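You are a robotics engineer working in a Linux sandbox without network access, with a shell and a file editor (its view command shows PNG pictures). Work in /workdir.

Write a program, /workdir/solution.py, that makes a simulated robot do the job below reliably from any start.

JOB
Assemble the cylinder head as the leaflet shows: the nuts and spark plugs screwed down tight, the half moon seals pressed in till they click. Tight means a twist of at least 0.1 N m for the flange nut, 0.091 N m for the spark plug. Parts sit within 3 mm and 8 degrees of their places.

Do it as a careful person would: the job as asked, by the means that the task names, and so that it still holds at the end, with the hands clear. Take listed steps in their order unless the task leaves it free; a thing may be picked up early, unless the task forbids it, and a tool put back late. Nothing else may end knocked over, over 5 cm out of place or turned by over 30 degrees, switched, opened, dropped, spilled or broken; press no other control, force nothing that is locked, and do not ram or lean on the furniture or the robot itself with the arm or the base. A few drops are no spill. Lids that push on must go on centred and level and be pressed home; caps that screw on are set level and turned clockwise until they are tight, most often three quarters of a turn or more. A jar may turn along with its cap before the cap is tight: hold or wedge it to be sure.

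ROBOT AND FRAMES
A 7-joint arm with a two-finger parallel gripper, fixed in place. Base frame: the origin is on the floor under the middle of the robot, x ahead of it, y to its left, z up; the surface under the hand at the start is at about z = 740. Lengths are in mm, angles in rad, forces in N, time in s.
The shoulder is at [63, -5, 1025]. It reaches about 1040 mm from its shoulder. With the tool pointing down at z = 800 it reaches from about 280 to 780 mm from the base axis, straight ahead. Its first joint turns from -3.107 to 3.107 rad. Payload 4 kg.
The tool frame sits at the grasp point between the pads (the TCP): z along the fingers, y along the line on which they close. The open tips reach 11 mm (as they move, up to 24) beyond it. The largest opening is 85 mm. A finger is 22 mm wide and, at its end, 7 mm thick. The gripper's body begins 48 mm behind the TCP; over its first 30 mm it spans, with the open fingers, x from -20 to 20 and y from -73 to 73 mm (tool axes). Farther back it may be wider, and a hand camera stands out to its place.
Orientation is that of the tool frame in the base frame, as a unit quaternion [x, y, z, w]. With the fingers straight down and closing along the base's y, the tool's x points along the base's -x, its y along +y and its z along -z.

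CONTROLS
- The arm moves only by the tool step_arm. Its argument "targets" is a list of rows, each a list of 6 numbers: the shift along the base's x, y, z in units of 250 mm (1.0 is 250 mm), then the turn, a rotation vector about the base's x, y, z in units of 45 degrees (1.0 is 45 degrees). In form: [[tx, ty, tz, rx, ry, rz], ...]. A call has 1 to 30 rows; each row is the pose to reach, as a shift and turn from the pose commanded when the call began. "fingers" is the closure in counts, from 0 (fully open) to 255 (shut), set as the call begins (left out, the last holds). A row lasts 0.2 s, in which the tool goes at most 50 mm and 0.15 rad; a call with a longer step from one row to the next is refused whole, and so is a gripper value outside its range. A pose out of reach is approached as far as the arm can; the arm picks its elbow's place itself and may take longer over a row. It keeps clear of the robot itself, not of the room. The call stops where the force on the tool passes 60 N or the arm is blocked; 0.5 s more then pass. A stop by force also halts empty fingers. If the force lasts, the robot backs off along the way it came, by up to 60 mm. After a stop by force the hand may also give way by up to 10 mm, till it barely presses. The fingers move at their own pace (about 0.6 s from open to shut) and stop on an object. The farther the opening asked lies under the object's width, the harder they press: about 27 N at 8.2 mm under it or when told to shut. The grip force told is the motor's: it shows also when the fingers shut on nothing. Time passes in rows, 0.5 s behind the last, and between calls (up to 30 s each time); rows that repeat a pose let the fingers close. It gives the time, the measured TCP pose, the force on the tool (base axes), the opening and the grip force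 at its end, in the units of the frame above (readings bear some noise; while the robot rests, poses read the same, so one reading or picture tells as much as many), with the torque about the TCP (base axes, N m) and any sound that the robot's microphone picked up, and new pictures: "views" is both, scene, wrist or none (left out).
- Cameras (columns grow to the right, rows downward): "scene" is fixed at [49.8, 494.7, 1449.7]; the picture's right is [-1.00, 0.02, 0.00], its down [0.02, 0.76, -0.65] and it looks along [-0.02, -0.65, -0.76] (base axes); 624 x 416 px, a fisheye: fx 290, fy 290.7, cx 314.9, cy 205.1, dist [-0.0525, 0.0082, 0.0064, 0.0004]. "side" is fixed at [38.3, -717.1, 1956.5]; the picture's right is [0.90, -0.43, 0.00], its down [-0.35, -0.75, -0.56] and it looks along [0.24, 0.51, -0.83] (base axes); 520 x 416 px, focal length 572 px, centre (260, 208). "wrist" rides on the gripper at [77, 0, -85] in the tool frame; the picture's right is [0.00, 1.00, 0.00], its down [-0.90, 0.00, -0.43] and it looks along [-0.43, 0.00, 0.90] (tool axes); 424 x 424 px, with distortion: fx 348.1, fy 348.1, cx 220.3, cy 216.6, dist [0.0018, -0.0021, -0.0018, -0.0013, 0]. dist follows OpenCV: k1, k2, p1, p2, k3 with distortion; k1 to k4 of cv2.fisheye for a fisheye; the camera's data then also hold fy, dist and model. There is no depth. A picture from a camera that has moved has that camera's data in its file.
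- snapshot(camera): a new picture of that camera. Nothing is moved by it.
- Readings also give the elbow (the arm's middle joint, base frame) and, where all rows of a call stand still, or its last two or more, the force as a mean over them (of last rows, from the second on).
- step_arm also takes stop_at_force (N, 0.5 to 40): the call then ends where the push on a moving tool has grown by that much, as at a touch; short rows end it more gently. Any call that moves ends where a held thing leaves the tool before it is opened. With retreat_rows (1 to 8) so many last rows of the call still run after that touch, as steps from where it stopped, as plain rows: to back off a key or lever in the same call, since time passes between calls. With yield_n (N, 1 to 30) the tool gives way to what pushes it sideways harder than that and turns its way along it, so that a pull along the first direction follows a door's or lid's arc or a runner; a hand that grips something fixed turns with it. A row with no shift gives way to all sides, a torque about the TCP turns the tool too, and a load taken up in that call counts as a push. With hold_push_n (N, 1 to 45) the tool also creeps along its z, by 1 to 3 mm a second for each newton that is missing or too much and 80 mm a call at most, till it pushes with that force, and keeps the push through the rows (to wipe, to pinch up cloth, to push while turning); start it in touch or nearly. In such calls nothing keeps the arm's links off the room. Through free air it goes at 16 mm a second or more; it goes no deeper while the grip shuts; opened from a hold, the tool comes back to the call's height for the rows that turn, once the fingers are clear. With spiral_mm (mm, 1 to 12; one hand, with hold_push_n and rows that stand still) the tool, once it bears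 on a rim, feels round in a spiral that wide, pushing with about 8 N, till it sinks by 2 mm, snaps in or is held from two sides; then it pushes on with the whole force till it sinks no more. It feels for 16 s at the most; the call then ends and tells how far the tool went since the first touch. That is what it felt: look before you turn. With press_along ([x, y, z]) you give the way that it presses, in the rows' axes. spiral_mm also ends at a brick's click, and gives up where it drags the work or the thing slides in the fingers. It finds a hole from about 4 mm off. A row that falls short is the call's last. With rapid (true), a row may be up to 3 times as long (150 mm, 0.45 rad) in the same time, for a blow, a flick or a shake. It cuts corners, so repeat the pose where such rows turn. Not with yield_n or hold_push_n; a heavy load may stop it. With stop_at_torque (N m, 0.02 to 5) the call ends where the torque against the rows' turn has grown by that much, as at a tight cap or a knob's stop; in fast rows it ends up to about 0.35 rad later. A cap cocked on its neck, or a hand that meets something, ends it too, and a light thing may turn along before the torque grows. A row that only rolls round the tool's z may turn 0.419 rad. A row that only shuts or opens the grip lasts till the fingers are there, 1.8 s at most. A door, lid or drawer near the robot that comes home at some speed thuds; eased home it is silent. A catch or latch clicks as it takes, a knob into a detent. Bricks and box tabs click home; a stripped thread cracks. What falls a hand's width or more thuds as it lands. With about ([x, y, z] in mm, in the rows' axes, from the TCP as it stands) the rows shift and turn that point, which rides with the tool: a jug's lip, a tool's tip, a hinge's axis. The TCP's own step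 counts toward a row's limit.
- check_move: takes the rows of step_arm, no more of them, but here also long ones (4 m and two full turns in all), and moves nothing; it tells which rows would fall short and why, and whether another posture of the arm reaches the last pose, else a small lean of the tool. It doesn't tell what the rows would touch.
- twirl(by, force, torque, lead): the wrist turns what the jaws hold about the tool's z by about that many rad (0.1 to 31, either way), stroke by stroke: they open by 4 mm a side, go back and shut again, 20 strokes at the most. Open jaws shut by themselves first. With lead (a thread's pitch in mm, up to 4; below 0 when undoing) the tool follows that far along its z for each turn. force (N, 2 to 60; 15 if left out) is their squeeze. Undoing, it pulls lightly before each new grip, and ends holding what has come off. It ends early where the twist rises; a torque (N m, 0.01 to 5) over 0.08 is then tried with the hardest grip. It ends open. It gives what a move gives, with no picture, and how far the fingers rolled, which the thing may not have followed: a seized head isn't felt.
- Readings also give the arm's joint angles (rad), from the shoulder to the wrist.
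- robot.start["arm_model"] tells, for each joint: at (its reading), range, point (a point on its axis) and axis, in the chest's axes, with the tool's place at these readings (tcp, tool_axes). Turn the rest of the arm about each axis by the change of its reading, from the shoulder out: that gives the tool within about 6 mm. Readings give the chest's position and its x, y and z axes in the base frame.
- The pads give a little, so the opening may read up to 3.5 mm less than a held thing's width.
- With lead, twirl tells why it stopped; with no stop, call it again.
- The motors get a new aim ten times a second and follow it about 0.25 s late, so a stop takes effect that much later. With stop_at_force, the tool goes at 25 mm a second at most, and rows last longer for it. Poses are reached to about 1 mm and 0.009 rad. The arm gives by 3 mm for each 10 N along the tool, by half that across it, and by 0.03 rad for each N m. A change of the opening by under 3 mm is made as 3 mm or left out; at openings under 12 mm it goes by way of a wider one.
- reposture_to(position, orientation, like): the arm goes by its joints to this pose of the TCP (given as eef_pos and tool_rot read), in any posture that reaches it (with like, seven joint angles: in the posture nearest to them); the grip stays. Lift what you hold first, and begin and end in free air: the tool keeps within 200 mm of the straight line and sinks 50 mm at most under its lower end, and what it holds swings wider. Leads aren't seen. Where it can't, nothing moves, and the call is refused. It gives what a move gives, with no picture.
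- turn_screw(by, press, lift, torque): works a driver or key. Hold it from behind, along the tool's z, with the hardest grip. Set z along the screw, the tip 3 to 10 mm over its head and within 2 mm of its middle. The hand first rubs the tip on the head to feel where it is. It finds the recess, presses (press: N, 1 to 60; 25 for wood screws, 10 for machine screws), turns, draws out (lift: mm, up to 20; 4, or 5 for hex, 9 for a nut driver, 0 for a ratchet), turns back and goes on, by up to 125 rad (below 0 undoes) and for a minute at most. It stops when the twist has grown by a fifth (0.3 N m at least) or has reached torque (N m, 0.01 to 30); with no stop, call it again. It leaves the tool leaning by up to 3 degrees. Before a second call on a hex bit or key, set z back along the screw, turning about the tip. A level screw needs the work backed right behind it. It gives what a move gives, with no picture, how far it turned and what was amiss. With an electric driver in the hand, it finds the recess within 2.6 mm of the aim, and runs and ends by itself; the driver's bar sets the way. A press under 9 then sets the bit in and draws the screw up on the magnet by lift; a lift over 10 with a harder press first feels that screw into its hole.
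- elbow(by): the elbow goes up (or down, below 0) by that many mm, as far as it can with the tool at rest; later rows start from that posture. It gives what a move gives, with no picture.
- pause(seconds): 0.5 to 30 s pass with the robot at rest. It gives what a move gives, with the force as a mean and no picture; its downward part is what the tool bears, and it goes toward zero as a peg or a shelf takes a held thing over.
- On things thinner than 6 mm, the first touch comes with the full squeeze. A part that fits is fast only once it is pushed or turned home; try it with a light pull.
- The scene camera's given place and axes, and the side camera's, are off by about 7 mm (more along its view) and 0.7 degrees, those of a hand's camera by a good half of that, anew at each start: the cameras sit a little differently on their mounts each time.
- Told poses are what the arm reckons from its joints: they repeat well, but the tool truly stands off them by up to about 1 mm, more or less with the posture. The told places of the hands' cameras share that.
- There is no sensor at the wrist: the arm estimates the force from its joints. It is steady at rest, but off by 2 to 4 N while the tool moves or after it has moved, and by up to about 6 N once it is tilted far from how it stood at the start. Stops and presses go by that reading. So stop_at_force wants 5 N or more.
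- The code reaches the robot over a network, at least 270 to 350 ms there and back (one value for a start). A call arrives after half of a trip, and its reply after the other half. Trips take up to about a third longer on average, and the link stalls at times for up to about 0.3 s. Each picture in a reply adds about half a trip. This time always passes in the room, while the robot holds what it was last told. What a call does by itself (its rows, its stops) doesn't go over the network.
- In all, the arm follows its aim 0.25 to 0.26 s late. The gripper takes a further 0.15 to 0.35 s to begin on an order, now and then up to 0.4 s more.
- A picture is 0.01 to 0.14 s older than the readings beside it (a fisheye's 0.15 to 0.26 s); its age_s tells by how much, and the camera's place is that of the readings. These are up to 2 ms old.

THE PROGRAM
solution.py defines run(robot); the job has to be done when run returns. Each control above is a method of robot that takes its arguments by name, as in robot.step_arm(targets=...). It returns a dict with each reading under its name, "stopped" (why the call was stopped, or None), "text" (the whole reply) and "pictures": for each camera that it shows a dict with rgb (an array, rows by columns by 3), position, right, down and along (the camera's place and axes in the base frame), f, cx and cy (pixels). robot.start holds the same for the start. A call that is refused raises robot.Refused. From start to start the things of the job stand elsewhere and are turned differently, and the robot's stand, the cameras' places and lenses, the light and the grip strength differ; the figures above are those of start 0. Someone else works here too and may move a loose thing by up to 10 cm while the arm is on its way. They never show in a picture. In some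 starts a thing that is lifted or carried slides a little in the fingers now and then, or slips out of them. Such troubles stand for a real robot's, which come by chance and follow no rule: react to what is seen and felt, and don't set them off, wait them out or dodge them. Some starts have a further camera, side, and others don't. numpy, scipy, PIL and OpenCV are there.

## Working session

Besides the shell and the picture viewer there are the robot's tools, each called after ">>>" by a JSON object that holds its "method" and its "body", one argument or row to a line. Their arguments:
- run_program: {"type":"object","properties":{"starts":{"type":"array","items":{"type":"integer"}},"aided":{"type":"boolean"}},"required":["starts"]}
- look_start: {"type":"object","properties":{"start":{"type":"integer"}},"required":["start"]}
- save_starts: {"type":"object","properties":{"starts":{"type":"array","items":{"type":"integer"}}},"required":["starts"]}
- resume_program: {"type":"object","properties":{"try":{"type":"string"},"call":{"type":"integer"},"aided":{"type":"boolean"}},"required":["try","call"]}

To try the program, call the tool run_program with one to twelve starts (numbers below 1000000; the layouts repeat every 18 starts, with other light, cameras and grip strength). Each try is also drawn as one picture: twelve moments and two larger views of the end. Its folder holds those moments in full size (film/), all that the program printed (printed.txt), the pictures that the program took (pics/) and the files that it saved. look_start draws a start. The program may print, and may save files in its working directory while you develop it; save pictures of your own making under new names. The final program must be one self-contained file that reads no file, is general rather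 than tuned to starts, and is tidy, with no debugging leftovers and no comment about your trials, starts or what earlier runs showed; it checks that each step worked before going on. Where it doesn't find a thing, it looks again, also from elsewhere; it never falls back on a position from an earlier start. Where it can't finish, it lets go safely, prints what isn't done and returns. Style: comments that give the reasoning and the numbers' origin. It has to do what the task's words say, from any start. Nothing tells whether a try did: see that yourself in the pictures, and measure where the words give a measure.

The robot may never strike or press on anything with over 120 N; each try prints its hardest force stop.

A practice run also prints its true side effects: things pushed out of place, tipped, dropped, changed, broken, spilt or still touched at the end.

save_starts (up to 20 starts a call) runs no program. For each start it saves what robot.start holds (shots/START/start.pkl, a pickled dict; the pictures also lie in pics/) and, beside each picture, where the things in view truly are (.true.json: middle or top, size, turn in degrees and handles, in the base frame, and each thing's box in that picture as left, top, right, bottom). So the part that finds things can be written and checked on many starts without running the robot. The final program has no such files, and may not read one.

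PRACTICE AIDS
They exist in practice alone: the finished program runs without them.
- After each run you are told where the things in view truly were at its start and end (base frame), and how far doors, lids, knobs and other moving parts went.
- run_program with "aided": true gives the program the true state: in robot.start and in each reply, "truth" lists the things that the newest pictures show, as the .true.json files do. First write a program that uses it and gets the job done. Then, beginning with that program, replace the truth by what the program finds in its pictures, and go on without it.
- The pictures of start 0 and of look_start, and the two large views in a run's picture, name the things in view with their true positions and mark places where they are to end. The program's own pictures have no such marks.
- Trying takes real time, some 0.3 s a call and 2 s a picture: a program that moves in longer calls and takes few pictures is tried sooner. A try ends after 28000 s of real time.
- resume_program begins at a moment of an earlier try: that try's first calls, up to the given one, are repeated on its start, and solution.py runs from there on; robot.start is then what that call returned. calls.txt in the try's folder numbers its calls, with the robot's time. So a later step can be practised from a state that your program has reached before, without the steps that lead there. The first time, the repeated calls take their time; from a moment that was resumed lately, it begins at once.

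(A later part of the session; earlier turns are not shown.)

```bash
cd /workdir && ls -la . src exp && cat build.py && cat src/a_geom.py
```

```text
.:
total 240
drwxr-xr-x 10 agent agent  4096 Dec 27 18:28 .
drwxr-xr-x 22 root  root   4096 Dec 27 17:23 ..
drwxr-xr-x  2 agent agent  4096 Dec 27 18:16 __pycache__
-rw-r--r--  1 agent agent  3312 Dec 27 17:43 arm0.py
-rw-r--r--  1 agent agent  1807 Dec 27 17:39 base.py
-rw-r--r--  1 agent agent   291 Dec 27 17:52 build.py
-rw-r--r--  1 agent agent  1740 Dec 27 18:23 dev.py
drwxr-xr-x  3 agent agent  4096 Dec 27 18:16 exp
-rw-r--r--  1 agent agent  2227 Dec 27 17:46 fithead.py
-rw-r--r--  1 agent agent  4847 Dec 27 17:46 fitlib.py
-rw-r--r--  1 agent agent  3594 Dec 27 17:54 fitparts.py
-rw-r--r--  1 agent agent 45758 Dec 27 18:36 lib.py
-rw-r--r--  1 agent agent   908 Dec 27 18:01 mosaic.py
-rw-r--r--  1 agent agent   706 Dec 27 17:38 ov.py
-rw-r--r--  1 agent agent 27152 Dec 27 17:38 ov.txt
drwxr-xr-x  2 agent agent  4096 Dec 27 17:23 pics
drwxr-xr-x 27 agent agent  4096 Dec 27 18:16 runs
drwxr-xr-x 20 agent agent  4096 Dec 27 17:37 shots
-rw-r--r--  1 agent agent 46595 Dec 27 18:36 solution.py
drwxr-xr-x  2 agent agent  4096 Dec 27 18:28 src
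drwxr-xr-x  3 agent agent  4096 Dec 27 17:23 start0
-rw-r--r--  1 agent agent   485 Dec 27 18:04 t1.py
-rw-r--r--  1 agent agent   427 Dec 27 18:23 t2.py
-rw-r--r--  1 agent agent   421 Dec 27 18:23 t3.py
-rw-r--r--  1 agent agent   390 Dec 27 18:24 t4.py
-rw-r--r--  1 agent agent  2336 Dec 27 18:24 t5.py
-rw-r--r--  1 agent agent  1072 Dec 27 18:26 t6.py
-rw-r--r--  1 agent agent  1715 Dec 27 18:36 t7.py
drwxr-xr-x  2 agent agent  4096 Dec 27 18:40 tmp
-rw-r--r--  1 agent agent   717 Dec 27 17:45 viz.py

exp:
total 40
drwxr-xr-x  3 agent agent 4096 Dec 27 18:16 .
drwxr-xr-x 10 agent agent 4096 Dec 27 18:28 ..
drwxr-xr-x  2 agent agent 4096 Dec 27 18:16 __pycache__
-rw-r--r--  1 agent agent 3720 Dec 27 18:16 common.py
-rw-r--r--  1 agent agent 1105 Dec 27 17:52 e1.py
-rw-r--r--  1 agent agent  837 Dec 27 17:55 e2.py
-rw-r--r--  1 agent agent 1970 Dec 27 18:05 e3.py
-rw-r--r--  1 agent agent 4248 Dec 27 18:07 e4.py
-rw-r--r--  1 agent agent 2805 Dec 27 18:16 e5.py

src:
total 60
drwxr-xr-x  2 agent agent  4096 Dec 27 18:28 .
drwxr-xr-x 10 agent agent  4096 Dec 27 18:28 ..
-rw-r--r--  1 agent agent  4084 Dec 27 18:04 a_geom.py
-rw-r--r--  1 agent agent 10124 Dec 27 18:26 b_models.py
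-rw-r--r--  1 agent agent 12056 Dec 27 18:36 c_vision.py
-rw-r--r--  1 agent agent  5613 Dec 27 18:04 d_arm.py
-rw-r--r--  1 agent agent 13881 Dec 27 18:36 e_scene.py
import sys,glob
parts=[open(f).read() for f in sorted(glob.glob('/workdir/src/[a-y]_*.py'))]
lib=''.join(parts)
open('/workdir/lib.py','w').write(lib)
main=open(sys.argv[1]).read() if len(sys.argv)>1 else open('/workdir/src/z_run.py').read()
open('/workdir/solution.py','w').write(lib+main)
import functools
import itertools

import cv2
import numpy as np
from scipy.spatial import ConvexHull
from scipy.spatial.transform import Rotation

# ---------------------------------------------------------------- geometry
# Lengths in mm, angles in rad. A pose is a 4 x 4 matrix in the base frame.

X, Y, Z = np.eye(3)
rad = np.radians
norm = np.linalg.norm
TABLE = 740.0                   # height of the bench, from the task


class Trouble(Exception):
    """A step did not work; the caller may look again and retry."""


def unit(v):
    v = np.asarray(v, float)
    return v / (norm(v, axis=-1, keepdims=True) + 1e-12)


def wrap(a):
    return (a + np.pi) % (2 * np.pi) - np.pi


def rot(v):
    return Rotation.from_rotvec(v).as_matrix()


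def rotvec(R):
    return Rotation.from_matrix(R[:3, :3]).as_rotvec()


def angle(a, b):
    return float(np.arccos(np.clip(unit(a) @ unit(b), -1, 1)))


def align(a, b):
    """The shortest turn that takes direction a to direction b."""
    return rot(unit(np.cross(a, b)) * angle(a, b))


def pose(p=(0, 0, 0), R=np.eye(3)):
    T = np.eye(4)
    T[:3, :3], T[:3, 3] = R, p
    return T


def turn(v):
    return pose(R=rot(v))


def inv(T):
    return pose(-T[:3, :3].T @ T[:3, 3], T[:3, :3].T)


def apply(T, P):
    return np.asarray(P, float) @ T[:3, :3].T + T[:3, 3]


def shifted(T, d):
    return pose(T[:3, 3] + d, T[:3, :3])


def nudged(T, x):
    """T shifted by x[:3] and turned by x[3:6], both in its own axes."""
    return T @ pose(x[:3], rot(x[3:6]))


def heading(yaw, pitch=0.0, roll=0.0):
    """Tool axes with the fingers down and the hand camera looking towards yaw.

    pitch leans the fingers that way too (it lifts the camera), roll leans them sideways."""
    return rot(Z * yaw) @ rot(-Y * pitch) @ rot(X * roll) @ np.diag([-1.0, 1, -1])


def box(xs, ys, zs):
    return np.array(list(itertools.product(xs, ys, zs)), float)


def ring(centre, r, n, u=X, v=Y, start=0.0, end=2 * np.pi):
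    t = np.linspace(start, end, n, endpoint=end - start < 6.28)[:, None]
    return np.asarray(centre, float) + r * (np.cos(t) * u + np.sin(t) * v)


def drum(a, b, r, n=12):
    """The corners of an n-sided cylinder from a to b."""
    R = align(Z, np.subtract(b, a))
    return np.vstack([ring(c, r, n, R[:, 0], R[:, 1]) for c in (a, b)])


class Body:
    """A solid made of convex pieces, each given by its corners."""

    def __init__(self, pieces):
        self.pieces = pieces
        planes, points = [], []
        for corners in pieces:
            hull = ConvexHull(corners)
            faces = hull.equations
            planes.append(faces[np.unique(faces.round(3), axis=0, return_index=True)[1]])
            # Points along the creases stand for the piece when two bodies are tested for contact.
            for i, k in zip(*np.nonzero(hull.neighbors > np.arange(len(faces))[:, None])):
                if faces[i, :3] @ faces[hull.neighbors[i, k], :3] < 0.99:
                    a, b = corners[np.delete(hull.simplices[i], k)]
                    points.append(np.linspace(a, b, 2 + int(np.sqrt(norm(b - a)) * 0.7)))
        self.planes = np.vstack(planes)
        self.firsts = np.cumsum([0] + [len(p) for p in planes[:-1]])
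        self.points = np.unique(np.vstack(points).round(2), axis=0)
        self.radius = norm(self.points, axis=1).max()

    def gap(self, P):
        """Distance from each point to the body (a lower bound; below 0 inside)."""
        return np.maximum.reduceat(self.planes[:, :3] @ P.T + self.planes[:, 3:], self.firsts).min(0)

    def hides(self, P, eye, skin=0.4):
        """Whether the body, less its skin, lies between each point and the eye."""
        at_point = self.planes[:, :3] @ P.T + self.planes[:, 3:] + skin
        slope = self.planes[:, :3] @ (eye - P).T
        cross = -at_point / np.where(abs(slope) < 1e-9, 1e-9, slope)
        enter = np.maximum.reduceat(np.where(slope < 0, cross, 0), self.firsts)
        leave = np.minimum.reduceat(np.where(slope >= 0, cross, 1), self.firsts)
        return (np.maximum(enter, 0) < np.minimum(leave, 1)).any(0)
```

```bash
cd /workdir && cat src/b_models.py
```

```text
# ---------------------------------------------------------------- the things
# All sizes were measured with the hand camera. Edges are rows of a point and a direction.

def line(a, b, step=2.0):
    a, b = np.array(a, float), np.array(b, float)
    n = max(1, round(norm(b - a) / step))
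    return np.c_[a + (b - a) * (np.arange(n)[:, None] + 0.5) / n, np.tile(unit(b - a), (n, 1))]


def chain(corners, step=2.0, closed=False):
    corners = list(corners) + list(corners[:1]) * closed
    return np.vstack([line(a, b, step) for a, b in zip(corners, corners[1:])])


def arc(centre, r, step=2.0, u=X, v=Y, start=0.0, end=2 * np.pi):
    n = max(3, round(r * (end - start) / step))
    t = start + (end - start) * (np.arange(n)[:, None] + 0.5) / n
    return np.c_[centre + r * (np.cos(t) * u + np.sin(t) * v), np.cos(t) * v - np.sin(t) * u]


def frame(xs, ys, z, step):
    return chain(box(xs, ys, [z])[[0, 1, 3, 2]], step, closed=True)


def hexagon(flats, low, high, step):
    """The body and the edges of a hex whose flats face the y axis."""
    bottom, top = (ring(Z * z, flats / np.sqrt(3), 6) for z in (low, high))
    return np.vstack([bottom, top]), np.vstack([chain(top, step, True), *(line(a, b, step) for a, b in zip(bottom, top))])


class Shape:
    """A kind of thing: its body, its sharp edges, and its round stretches (a, b, r), whose outline moves with the eye.

    rests lists the ways it can lie, each as a tilt (rotation vector) and the turn after which it looks the same
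    (both in degrees); colour is how it stands out from the wood."""

    def __init__(self, name, pieces, edges, rounds=(), step=2.0, rests=(((0, 0, 0), 360),), colour="grey"):
        self.name, self.body, self.sharp, self.colour = name, Body(pieces), np.vstack(edges), colour
        self.rests = [(rot(rad(tilt)), rad(period)) for tilt, period in rests]
        self.axes = np.vstack([np.zeros((0, 7))] + [
            np.insert(line(a, b, step), 6, r, axis=1) for a, b, r in rounds])

    def edges(self, eye):
        """The edges that the shape does not itself hide from the eye (all in its own frame)."""
        centre, along, r = self.axes[:, :3], self.axes[:, 3:6], self.axes[:, 6:]
        side = unit(np.cross(along, eye - centre)) * r
        E = np.vstack([self.sharp, np.c_[centre + side, along], np.c_[centre - side, along]])
        return E[~self.body.hides(E[:, :3], eye)]


SIDES = (-1, 1)
# The head's frame lies on the bench below the middle of the camshaft, x along it, the plugs' shelf on -y.
RIM, FLOOR, SHELF, BOSS_TOP, STUD_TOP = 98.0, 73.0, 44.8, 65.3, 124.5
BORES = [(x, 0.0) for x in (-103.2, -46.8, 46.8, 103.2)]
TOWERS = [(-75.0, 0.0), (75.0, 0.0)]
STUDS = [(x, y) for x, _ in TOWERS for y in (-25.0, 25.0)]
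NOTCHES = [(-151.0, 0.0), (151.0, 0.0)]
BOSSES = [(-60.0, -85.9), (60.0, -85.9)]


def head_shape():
    pieces = [box((-158, 158), (-103.5, 56.5), (0, SHELF)), box((-155, 155), (-52.6, 52.6), (0, FLOOR))]
    edges = [chain([(-158, -53, SHELF), (-158, -103.5, SHELF), (158, -103.5, SHELF), (158, -53, SHELF)], 7),
             frame((-4, 4), (-31.7, 31.7), FLOOR, 4)]
    for s in SIDES:
        pieces += [box((-155, 155), (s * 46.2, s * 52.6), (FLOOR, RIM)),
                   box((s * 146.8, s * 155), (-52, 52), (FLOOR, RIM - 14.2)),
                   box((s * 66, s * 84), (-34, 34), (FLOOR, RIM - 10.3))]
        for x, y in ((155.1, 52.6), (146.8, 46.2)):
            edges += [chain([(-x, s * 14.2, RIM), (-x, s * y, RIM), (x, s * y, RIM), (x, s * 14.2, RIM)], 7),
                      arc((s * x, 0, RIM), 14.2, 5, Y, -Z, 0, np.pi)]
        edges += [arc((s * x, 0, RIM), 10.3, 5, Y, -Z, 0, np.pi) for x in (66, 84)]
        for k in SIDES:
            pieces += [box((s * 146.8, s * 155), (k * 14.2, k * 52), (FLOOR, RIM)),
                       box((s * 66, s * 84), (k * 10.3, k * 34), (FLOOR, RIM))]
            edges.append(frame((s * 66, s * 84), (k * 10.3, k * 34), RIM, 4.5))
    pieces += [drum((*p, RIM), (*p, STUD_TOP), 4, 6) for p in STUDS]
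    pieces += [drum((*p, SHELF), (*p, BOSS_TOP), 14.1, 8) for p in BOSSES]
    edges += [arc((*p, FLOOR), 14.5, 3.5) for p in BORES] + [arc((*p, STUD_TOP), 3.6, 3) for p in STUDS]
    edges += [arc((*p, BOSS_TOP), r, 3.5) for p in BOSSES for r in (6.1, 14.1)]
    return Shape("cylinder head", pieces, edges, [((*p, RIM), (*p, STUD_TOP), 3.8) for p in STUDS], 5)


# Each part's frame lies at the middle of its bounds, with z up as it is fitted.
def tappet_shape():
    edges = [arc(Z * 12, 13.1, 2.5), arc(Z * 11, 14, 2.5), arc(Z * -12, 14, 5), arc(Z * -12, 12, 2.5)]
    return Shape("tappet", [drum(Z * -12, Z * 11.6, 14, 16)], edges, [(Z * -12, Z * 11, 14)], 5,
                 rests=[(X * 0, 1), (X * 180, 1), (X * 90, 360)])


def camshaft_shape():
    # Stretches along it from the gear outwards: shaft, lobe (on its base circle), journal, lobe, end.
    stretches = [(3, 41, 9), (41, 53, 13), (53, 63, 9), (63, 87, 10), (87, 97, 9), (97, 109, 13), (109, 120, 9)]
    pieces = [drum(X * -3, X * 3, 28.5), drum(X * -120, X * 120, 9.5, 8)]
    edges, rounds = [], []
    for s in SIDES:
        edges += [arc(X * s * 3, 27.5, 4, Y, Z), arc(X * s * 120, 9, 3, Y, Z)]
        for a, b, r in stretches:
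            if r > 9:
                edges += [arc(X * s * x, r, 3, Y, Z, 0.4, np.pi - 0.4) for x in (a, b)]
            if r > 10:
                pieces.append(drum(X * s * a, X * s * b, 1, 8) * [1, 18, 13])
            else:
                rounds.append((X * s * a, X * s * b, r))
    return Shape("camshaft", pieces, edges, rounds, 4, rests=[(X * 0, 180)])


def cap_shape():
    pieces, edges = [box((-9, 9), (-11, 11), (1.3, 9))], [frame((-9, 9), (-34, 34), 9, 2.5)]
    for s in SIDES:
        pieces.append(box((-9, 9), (s * 10.3, s * 34), (-9, 9)))
        edges += [frame((-9, 9), (s * 10.3, s * 34), -9, 2.5), arc((s * 9, 0, -9), 10.3, 2, Y, Z, 0, np.pi)]
        edges += [arc((0, s * 25, k * 9), 4.5, 1.5) for k in SIDES]
        edges += [line((k * 9, s * 34, -9), (k * 9, s * 34, 9), 2.5) for k in SIDES]
    return Shape("bearing cap", pieces, edges, rests=[(X * 0, 180), (Y * 90, 360), (Y * 180, 180), (X * 11, 360)])


def nut_shape():
    hex_body, hex_edges = hexagon(13, -3.5, 5.5, 1.5)
    edges = [hex_edges, arc(Z * -5.5, 8.5, 1.5), arc(Z * -3.5, 8.5, 2.5)] + [arc(Z * s * 5.5, 4.2, 1) for s in SIDES]
    return Shape("flange nut", [hex_body, drum(Z * -5.5, Z * -3.5, 8.5)], edges, colour="brass",
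                 rests=[(X * 0, 60), (X * 180, 60), (X * 100, 360), (X * 40, 360)])


def seal_shape():
    def half(xs, r):
        return np.vstack([ring((x, 0, 8.7), r, 9, Y, -Z, 0, np.pi) for x in xs])

    pieces, edges = [half((-4.4, 4.4), 14.2)], []
    for s in SIDES:
        pieces.append(half((s * 4.4, s * 7.5), 17.4))
        outline = [(7.5, -17.4), (7.5, 17.4), (4.4, 17.4), (4.4, 14.2), (-4.4, 14.2), (-4.4, 17.4), (-7.5, 17.4)]
        edges += [chain([(s * x, s * y, 8.7) for x, y in outline], 1.5),
                  arc((s * 7.5, 0, 8.7), 17.4, 1.5, Y, -Z, 0, np.pi),
                  arc((s * 4.4, 0, 8.7), 17.4, 3, Y, -Z, 0, np.pi)]
    return Shape("half moon seal", pieces, edges, colour="black",
                 rests=[(X * 0, 180), (X * 180, 180), (Y * 90, 360), (X * 20, 360), (X * 40, 360), (X * 65, 360)])


def plug_shape():
    hex_body, hex_edges = hexagon(16, -16, -6, 2)
    rounds = [(Z * 27, Z * 34.5, 3), (Z * -6, Z * 25, 5.3), (Z * -34.5, Z * -21.5, 6)]
    pieces = [hex_body, drum(Z * -21.5, Z * -16, 8.3, 8)] + [drum(*r, 8) for r in rounds]
    edges = [hex_edges, arc(Z * 34.5, 3, 1.5), arc(Z * 27, 3, 1.5), arc(Z * -6, 5.3), arc(Z * -21.5, 8.3, 3),
             arc(Z * -34.5, 6, 3)]
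    return Shape("spark plug", pieces, edges, rounds, rests=[(X * 0, 60), (X * 92, 360)])


HEAD, TAPPET, CAMSHAFT, CAP = head_shape(), tappet_shape(), camshaft_shape(), cap_shape()
NUT, SEAL, PLUG = nut_shape(), seal_shape(), plug_shape()

# The leaflet leans back from its front edge on a foot plate. The boards lie under the parts at the start:
# one with a block for the plugs and two cradles, one with two saddles for the camshaft.
LEAFLET = Shape("leaflet", [np.vstack([box((-210, 210), (-2, 191), (0, 4)), box((-210, 210), (147, 153), [266])])],
                [frame((-210, 210), (-1, 191), 3, 12),
                 chain([(-210, 0, 4), (-210, 148, 265), (210, 148, 265), (210, 0, 4)], 12)])
PLUG_BOARD = Shape("plugs' board", [box((-85, 85), (-140, 140), (0, 9)), box((-85, 85), (-140, -80), (0, 21))]
                   + [box((s * 31, s * 39), (76, 124), (0, 28)) for s in SIDES],
                   [frame((-85, 85), (-80, 140), 8, 8), frame((-85, 85), (-140, -80), 21, 8)])
CAM_BOARD = Shape("camshaft's board", [box((-140, 140), (-150, 40), (0, 9))]
                  + [box((s * 69, s * 81), (-19, 19), (0, 41)) for s in SIDES],
                  [frame((-140, 140), (-149.5, 40), 8, 8)])

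STROKE = 85.3                   # the jaws' largest opening


def tip_reach(width):
    """How far the finger tips stand beyond the TCP: 11 mm when open, up to 24 on their 57.5 mm links."""
    return np.sqrt(57.5 ** 2 - (37 - (STROKE - width) / 2) ** 2) - 33


@functools.lru_cache(maxsize=None)
def fingers(width):
    """The pads and their linkage in the tool frame, at an opening in whole mm."""
    tip, h = tip_reach(width), width / 2
    pieces = []
    for s in SIDES:
        pieces += [box((-11, 11), (s * h, s * (h + 7.5)), (tip - 38, tip)),
                   np.vstack([box((-8, 8), (s * (h + 7), s * (h + 9)), [tip - 17]),
                              box((-14, 14), (s * (h + 7), s * (h + 31)), [tip - 40])]),
                   np.vstack([box((-20, 20), (s * h, s * (h + 31)), [tip - 40]),
                              box((-20, 20), (0, s * max(h + 31, 64)), (-62, -95))])]
    return Body(pieces)


# The gripper's body, the hand camera, a box opposite it, the arm's own camera and its wrist.
PALM = Body([drum(Z * -48, Z * -75, 1, 8) * [22, 42, 1], drum(Z * -70, Z * -310, 47, 8),
             box((30, 103), (-23, 23), (-125, -76)), box((-53, -30), (-25, 25), (-130, -75)),
             box((30, 90), (-47, 47), (-175, -145))])
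```

```bash
cd /workdir && cat src/c_vision.py
```

```text
# ---------------------------------------------------------------- seeing

def told_pose(picture):
    u, _, v = np.linalg.svd(np.array([picture["right"], picture["down"], picture["along"]]).T)
    return pose(picture["position"], u @ v)


class Mount:
    """The hand camera: where it sits on the tool, as told and as calibrated, and how warm the bench looks to it."""

    def __init__(self, tool, picture):
        self.told = self.T = inv(tool) @ told_pose(picture)
        self.wood = None

    def learn_wood(self, views):
        """The wood is the warmer of the two big classes of pixels; the other is all that is grey."""
        warmth = np.concatenate([view.tints[0][view.rgb[..., 0] > 60][::7] for view in views])
        split = np.median(warmth)
        for _ in range(20):
            split = (np.median(warmth[warmth >= split]) + np.median(warmth[warmth <= split])) / 2
        self.wood = np.median(warmth[warmth >= split])


class View:
    """A picture from the hand camera."""

    def __init__(self, picture, tool, width, mount):
        self.rgb, self.mount, self.fingers = picture["rgb"], mount, fingers(min(85, round(width)))
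        # The picture's axes are told with more digits than the tool's.
        self.tool = pose(tool[:3, 3], told_pose(picture)[:3, :3] @ mount.told[:3, :3].T)
        self.focal = np.array([picture["f"], picture.get("fy", picture["f"])])
        self.centre = np.array([picture["cx"], picture["cy"]])
        self.dist = np.array(picture.get("dist", np.zeros(5)), float)
        self.size = np.array(self.rgb.shape[1::-1])
        # In logarithms a contrast is the same in light and in shade; 25 counts keep the grain in the dark down.
        self.image = np.log(cv2.GaussianBlur(self.rgb.astype(np.float32), (0, 0), 0.6) + 25)

    @property
    def T(self):
        return self.tool @ self.mount.T

    def tints(self):
        """Warmth (red over blue), yellowness and brightness, as logarithms; the first two ignore shadows."""
        r, g, b = np.log(cv2.GaussianBlur(self.rgb.astype(np.float32), (0, 0), 0.8) + 6).transpose(2, 0, 1)
        return r - b, 2 * g - r - b, g

    def colours(self):
        """From 0 to 1, how much each pixel is wood, and how much more grey, brass, red or black than the wood near it.

        Grey things are 0.3 to 0.6 less warm than the wood, brass is 0.3 to 0.7 yellower, rubber 0.7 and more darker."""
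        wood = (abs(self.tints[0] - self.mount.wood) < 0.2).astype(np.float32)
        share = cv2.blur(wood, (91, 91)) + 0.01
        warm, yellow, bright = (tint - (cv2.blur(tint * wood, (91, 91)) + 0.01 * usual) / share for tint, usual in zip(
            self.tints, (self.mount.wood, np.median(self.tints[1]), np.median(self.tints[2]))))
        grey = np.clip(-warm / 0.2 - 0.5, 0, 1)
        return {"wood": wood, "grey": grey, "brass": np.clip(yellow / 0.2 - 0.5, 0, 1) * np.clip(warm / 0.2 + 1, 0, 1),
                "red": (warm > 0.3) & (yellow < -0.15),
                "black": np.clip(-bright / 0.4 - 1, 0, 1) * np.maximum(grey, np.clip(-bright / 0.4 - 3, 0, 1))}

    def edge_maps(self):
        """For 8 directions of the normal, how clear an edge each pixel has (0 to 255)."""
        gx, gy = (cv2.Sobel(self.image, -1, dx, 1 - dx, scale=1 / 8) for dx in (1, 0))
        a, b = (gx * gx - gy * gy).sum(2), 2 * (gx * gy).sum(2)
        across = [np.maximum(a * np.cos(t) + b * np.sin(t), 0) for t in np.arange(8) * np.pi / 4]
        return np.stack([255 * g / (g + FAINT ** 2) for g in across], -1).astype(np.uint8)

    def silhouette(self, things):
        """The pixels that the things (body, pose) cover."""
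        mask = np.zeros(self.rgb.shape[:2], np.uint8)
        for body, T in things:
            for corners in body.pieces:
                p = apply(inv(self.T) @ T, corners)
                p = p[p[:, 2] > 5]
                if len(p) > 2:
                    uv = np.clip(p[:, :2] / p[:, 2:] * self.focal + self.centre, -2e4, 2e4)
                    cv2.fillConvexPoly(mask, cv2.convexHull((uv * 8).astype(np.int32)), 1, shift=3)
        return mask

    def scale(self, p):
        """Pixels per mm at a point."""
        return self.focal[0] / max(apply(inv(self.T), p)[2], 30)

    def pixels(self, p):
        """Where points in the camera's own frame show."""
        x, y = np.moveaxis(np.clip(p[..., :2] / np.maximum(p[..., 2:], 1), -2, 2), -1, 0)
        k1, k2, p1, p2, k3 = self.dist
        r2 = x * x + y * y
        gain = 1 + r2 * (k1 + r2 * (k2 + r2 * k3))
        return np.stack([x * gain + 2 * p1 * x * y + p2 * (r2 + 2 * x * x),
                         y * gain + 2 * p2 * x * y + p1 * (r2 + 2 * y * y)], -1) * self.focal + self.centre

    def project(self, P):
        return self.pixels(apply(inv(self.T), P))

    def ground(self, uv, z):
        """The point at height z that shows at each pixel."""
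        K = np.array([[self.focal[0], 0, self.centre[0]], [0, self.focal[1], self.centre[1]], [0, 0, 1]])
        flat = cv2.undistortPoints(np.asarray(uv, float).reshape(-1, 1, 2), K, self.dist)[:, 0]
        rays = np.c_[flat, np.ones(len(flat))] @ self.T[:3, :3].T
        return (self.T[:3, 3] + rays * (z - self.T[2, 3]) / np.minimum(rays[:, 2:], -0.05)).reshape(*np.shape(uv)[:-1], 3)

    def shows(self, P, blockers=(), margin=4):
        """Whether each point lies in the picture, and not behind the fingers or a blocker (body, pose)."""
        uv = self.project(P)
        seen = (uv > margin).all(1) & (uv < self.size - 1 - margin).all(1)
        for body, T in [(self.fingers, self.tool), *blockers]:
            if seen.any():
                back = inv(T)
                seen[seen] = ~body.hides(apply(back, P[seen]), apply(back, self.T[:3, 3]),
                                         -1.0 if body is self.fingers else 0.8)
        return seen

    def outline(self, shape, T, blockers=(), tweak=np.zeros(6)):
        """The visible edges of a shape at T: points in the camera's frame, their pixels, their normals there."""
        local = inv(nudged(self.T, tweak)) @ T
        E = shape.edges(inv(local)[:3, 3])
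        E = E[self.shows(apply(T, E[:, :3]), blockers)]
        p = apply(local, E[:, :3])
        uv = self.pixels(p)
        along = (self.pixels(p + E[:, 3:] @ local[:3, :3].T * 0.1) - uv) * p[:, 2:] / self.focal * 10
        keep = norm(along, axis=1) > 0.25       # an edge seen end-on has no direction
        return p[keep], uv[keep], unit(along[keep]) @ [[0, 1], [-1, 0]]

    def edge_near(self, uv, normals, reach):
        """The offset along each normal to the likeliest edge within reach (px), and that edge's contrast."""
        s = np.arange(-reach - 1, reach + 1.01, 0.5)
        spots = (uv[:, None, None] + s[:, None, None] * normals[:, None, None]
                 + np.array([[-1], [0], [1]]) * (normals @ [[0, 1], [-1, 0]])[:, None, None])
        spots = spots.reshape(len(uv), -1, 2).astype(np.float32)
        profile = cv2.remap(self.image, spots, None, cv2.INTER_CUBIC, borderMode=cv2.BORDER_REPLICATE)
        profile = profile.reshape(len(uv), len(s), 3, 3).mean(2)
        slope, s = norm(profile[:, 2:] - profile[:, :-2], axis=2), s[1:-1]
        peaks = (slope[:, 1:-1] >= slope[:, 2:]) & (slope[:, 1:-1] > slope[:, :-2])
        merit = peaks * np.sqrt(slope[:, 1:-1]) * np.exp(-(s[1:-1] / reach) ** 2)
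        i, rows = merit.argmax(1) + 1, np.arange(len(uv))
        a, b, c = slope[rows, i - 1], slope[rows, i], slope[rows, i + 1]
        offset = s[i] + np.clip(0.25 * (a - c) / np.minimum(a - 2 * b + c, -1e-6), -0.5, 0.5)
        return offset, peaks.any(1) * b * b / (b * b + FAINT ** 2)


FAINT = 0.07                    # an edge of this slope (per px, in log colour) counts half; wood grain has less
VIEW_SPREAD = [0.25] * 3 + [0.0007] * 3     # how far the camera stands off the arm's reckoning from pose to pose
MOUNT_SPREAD = [4.0] * 3 + [0.008] * 3      # the task's figures for the told mount
FREE = [30, 30, 30, 0.5, 0.5, 0.5]
LEVEL = [30, 30, 30, 0.002, 0.002, 0.5]
STANDING = [30, 30, 0.3, 0.0005, 0.0005, 0.5]


class Fit:
    """A shape's pose T, moved until its edges lie on the pictures' edges.

    spread is the doubt about the given pose (shift, then turn, in the given axes); reach lists the search
    widths in px, round by round. With calibrate the camera's mount is solved for as well.
    match is the share of the visible edges that were found, seen their number."""

    def __init__(self, shape, T, views, spread, reach=(5, 3, 2, 2), blockers=(), axes=np.eye(3), calibrate=False):
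        self.shape, self.T = shape, T
        mount = views[0].mount
        prior = np.concatenate([spread, MOUNT_SPREAD if calibrate else [1e-6] * 6, VIEW_SPREAD * len(views)]) ** -2.0
        x = np.zeros(len(prior))
        if calibrate:
            off = inv(mount.told) @ mount.T
            x[6:12] = *off[:3, 3], *rotvec(off)
        for width in reach:
            J, d, contrast = self.measure(views, x, width, blockers, axes)
            step = np.zeros(len(x))
            for _ in range(4):      # reweighting, so that foreign edges lose their say
                weight = contrast / (1 + ((d - J @ step) / max(width / 4, 0.45)) ** 2) / max(width / 4, 0.6) ** 2
                step = np.linalg.solve((J.T * weight) @ J + np.diag(prior), (J.T * weight) @ d - prior * x)
            x += step
            self.T = pose(self.T[:3, 3] + axes @ step[:3], rot(axes @ step[3:6]) @ self.T[:3, :3])
            if calibrate:
                mount.T = nudged(mount.told, x[6:12])
        hits = contrast * np.exp(-((d - J @ step) / 0.9) ** 2)
        self.seen, self.match = len(hits), hits.sum() / max(len(hits), 1)

    def measure(self, views, x, width, blockers, axes):
        """Each edge point's offset from its edge in the picture, and how the unknowns move it."""
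        rows = [np.zeros((0, len(x) + 2))]
        for i, view in enumerate(views):
            own = slice(12 + 6 * i, 18 + 6 * i)
            p, uv, normals = view.outline(self.shape, self.T, blockers, x[own])
            if len(p):
                g = normals * view.focal / p[:, 2:]
                g = np.c_[g, -(g * p[:, :2]).sum(1) / p[:, 2]]
                lever = p - apply(inv(view.T), self.T[:3, 3])
                R = view.T[:3, :3].T @ axes
                J = np.zeros((len(p), len(x)))
                J[:, :6] = np.c_[g @ R, np.cross(lever, g) @ R]
                J[:, 6:12] = J[:, own] = -np.c_[g, np.cross(p, g)]
                rows.append(np.column_stack([J, *view.edge_near(uv, normals, width)]))
        rows = np.vstack(rows)
        return rows[:, :-2], rows[:, -2], rows[:, -1]


def grow(mask, px):
    n = 2 * int(round(px)) + 1
    return cv2.dilate(mask, cv2.getStructuringElement(cv2.MORPH_ELLIPSE, (n, n)))


def search(shape, views, turns, spots, slack, blockers=()):
    """For each turn, the spot where the shape's lowest point should go for its edges to meet most edges.

    Edges count within slack mm. Returns (score, pose) for each turn."""
    middle = spots.mean(0)
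    maps = [cv2.GaussianBlur(grow(view.edge_maps, 0.6 * slack * view.scale(middle)), (0, 0),
                             0.5 * slack * view.scale(middle)) for view in views]
    results = []
    for R in turns:
        lift = -Z * (shape.body.points @ R[2]).min()
        total, count = np.zeros(len(spots)), 0
        for view, edges in zip(views, maps):
            _, uv, normals = view.outline(shape, pose(middle + lift, R), blockers)
            shifts = view.project(spots + lift) - view.project(middle + lift)
            u, v = (np.clip((uv[:, None, i] + shifts[:, i] + 0.5).astype(int), 0, view.size[i] - 1) for i in (0, 1))
            bins = np.round(np.arctan2(normals[:, 1], normals[:, 0]) * 8 / np.pi).astype(int) % 8
            total += edges[v, u, bins[:, None]].sum(0)
            count += len(uv)
        results.append((total.max() / 255 / (count + 10), pose(spots[total.argmax()] + lift, R)))
    return results
```

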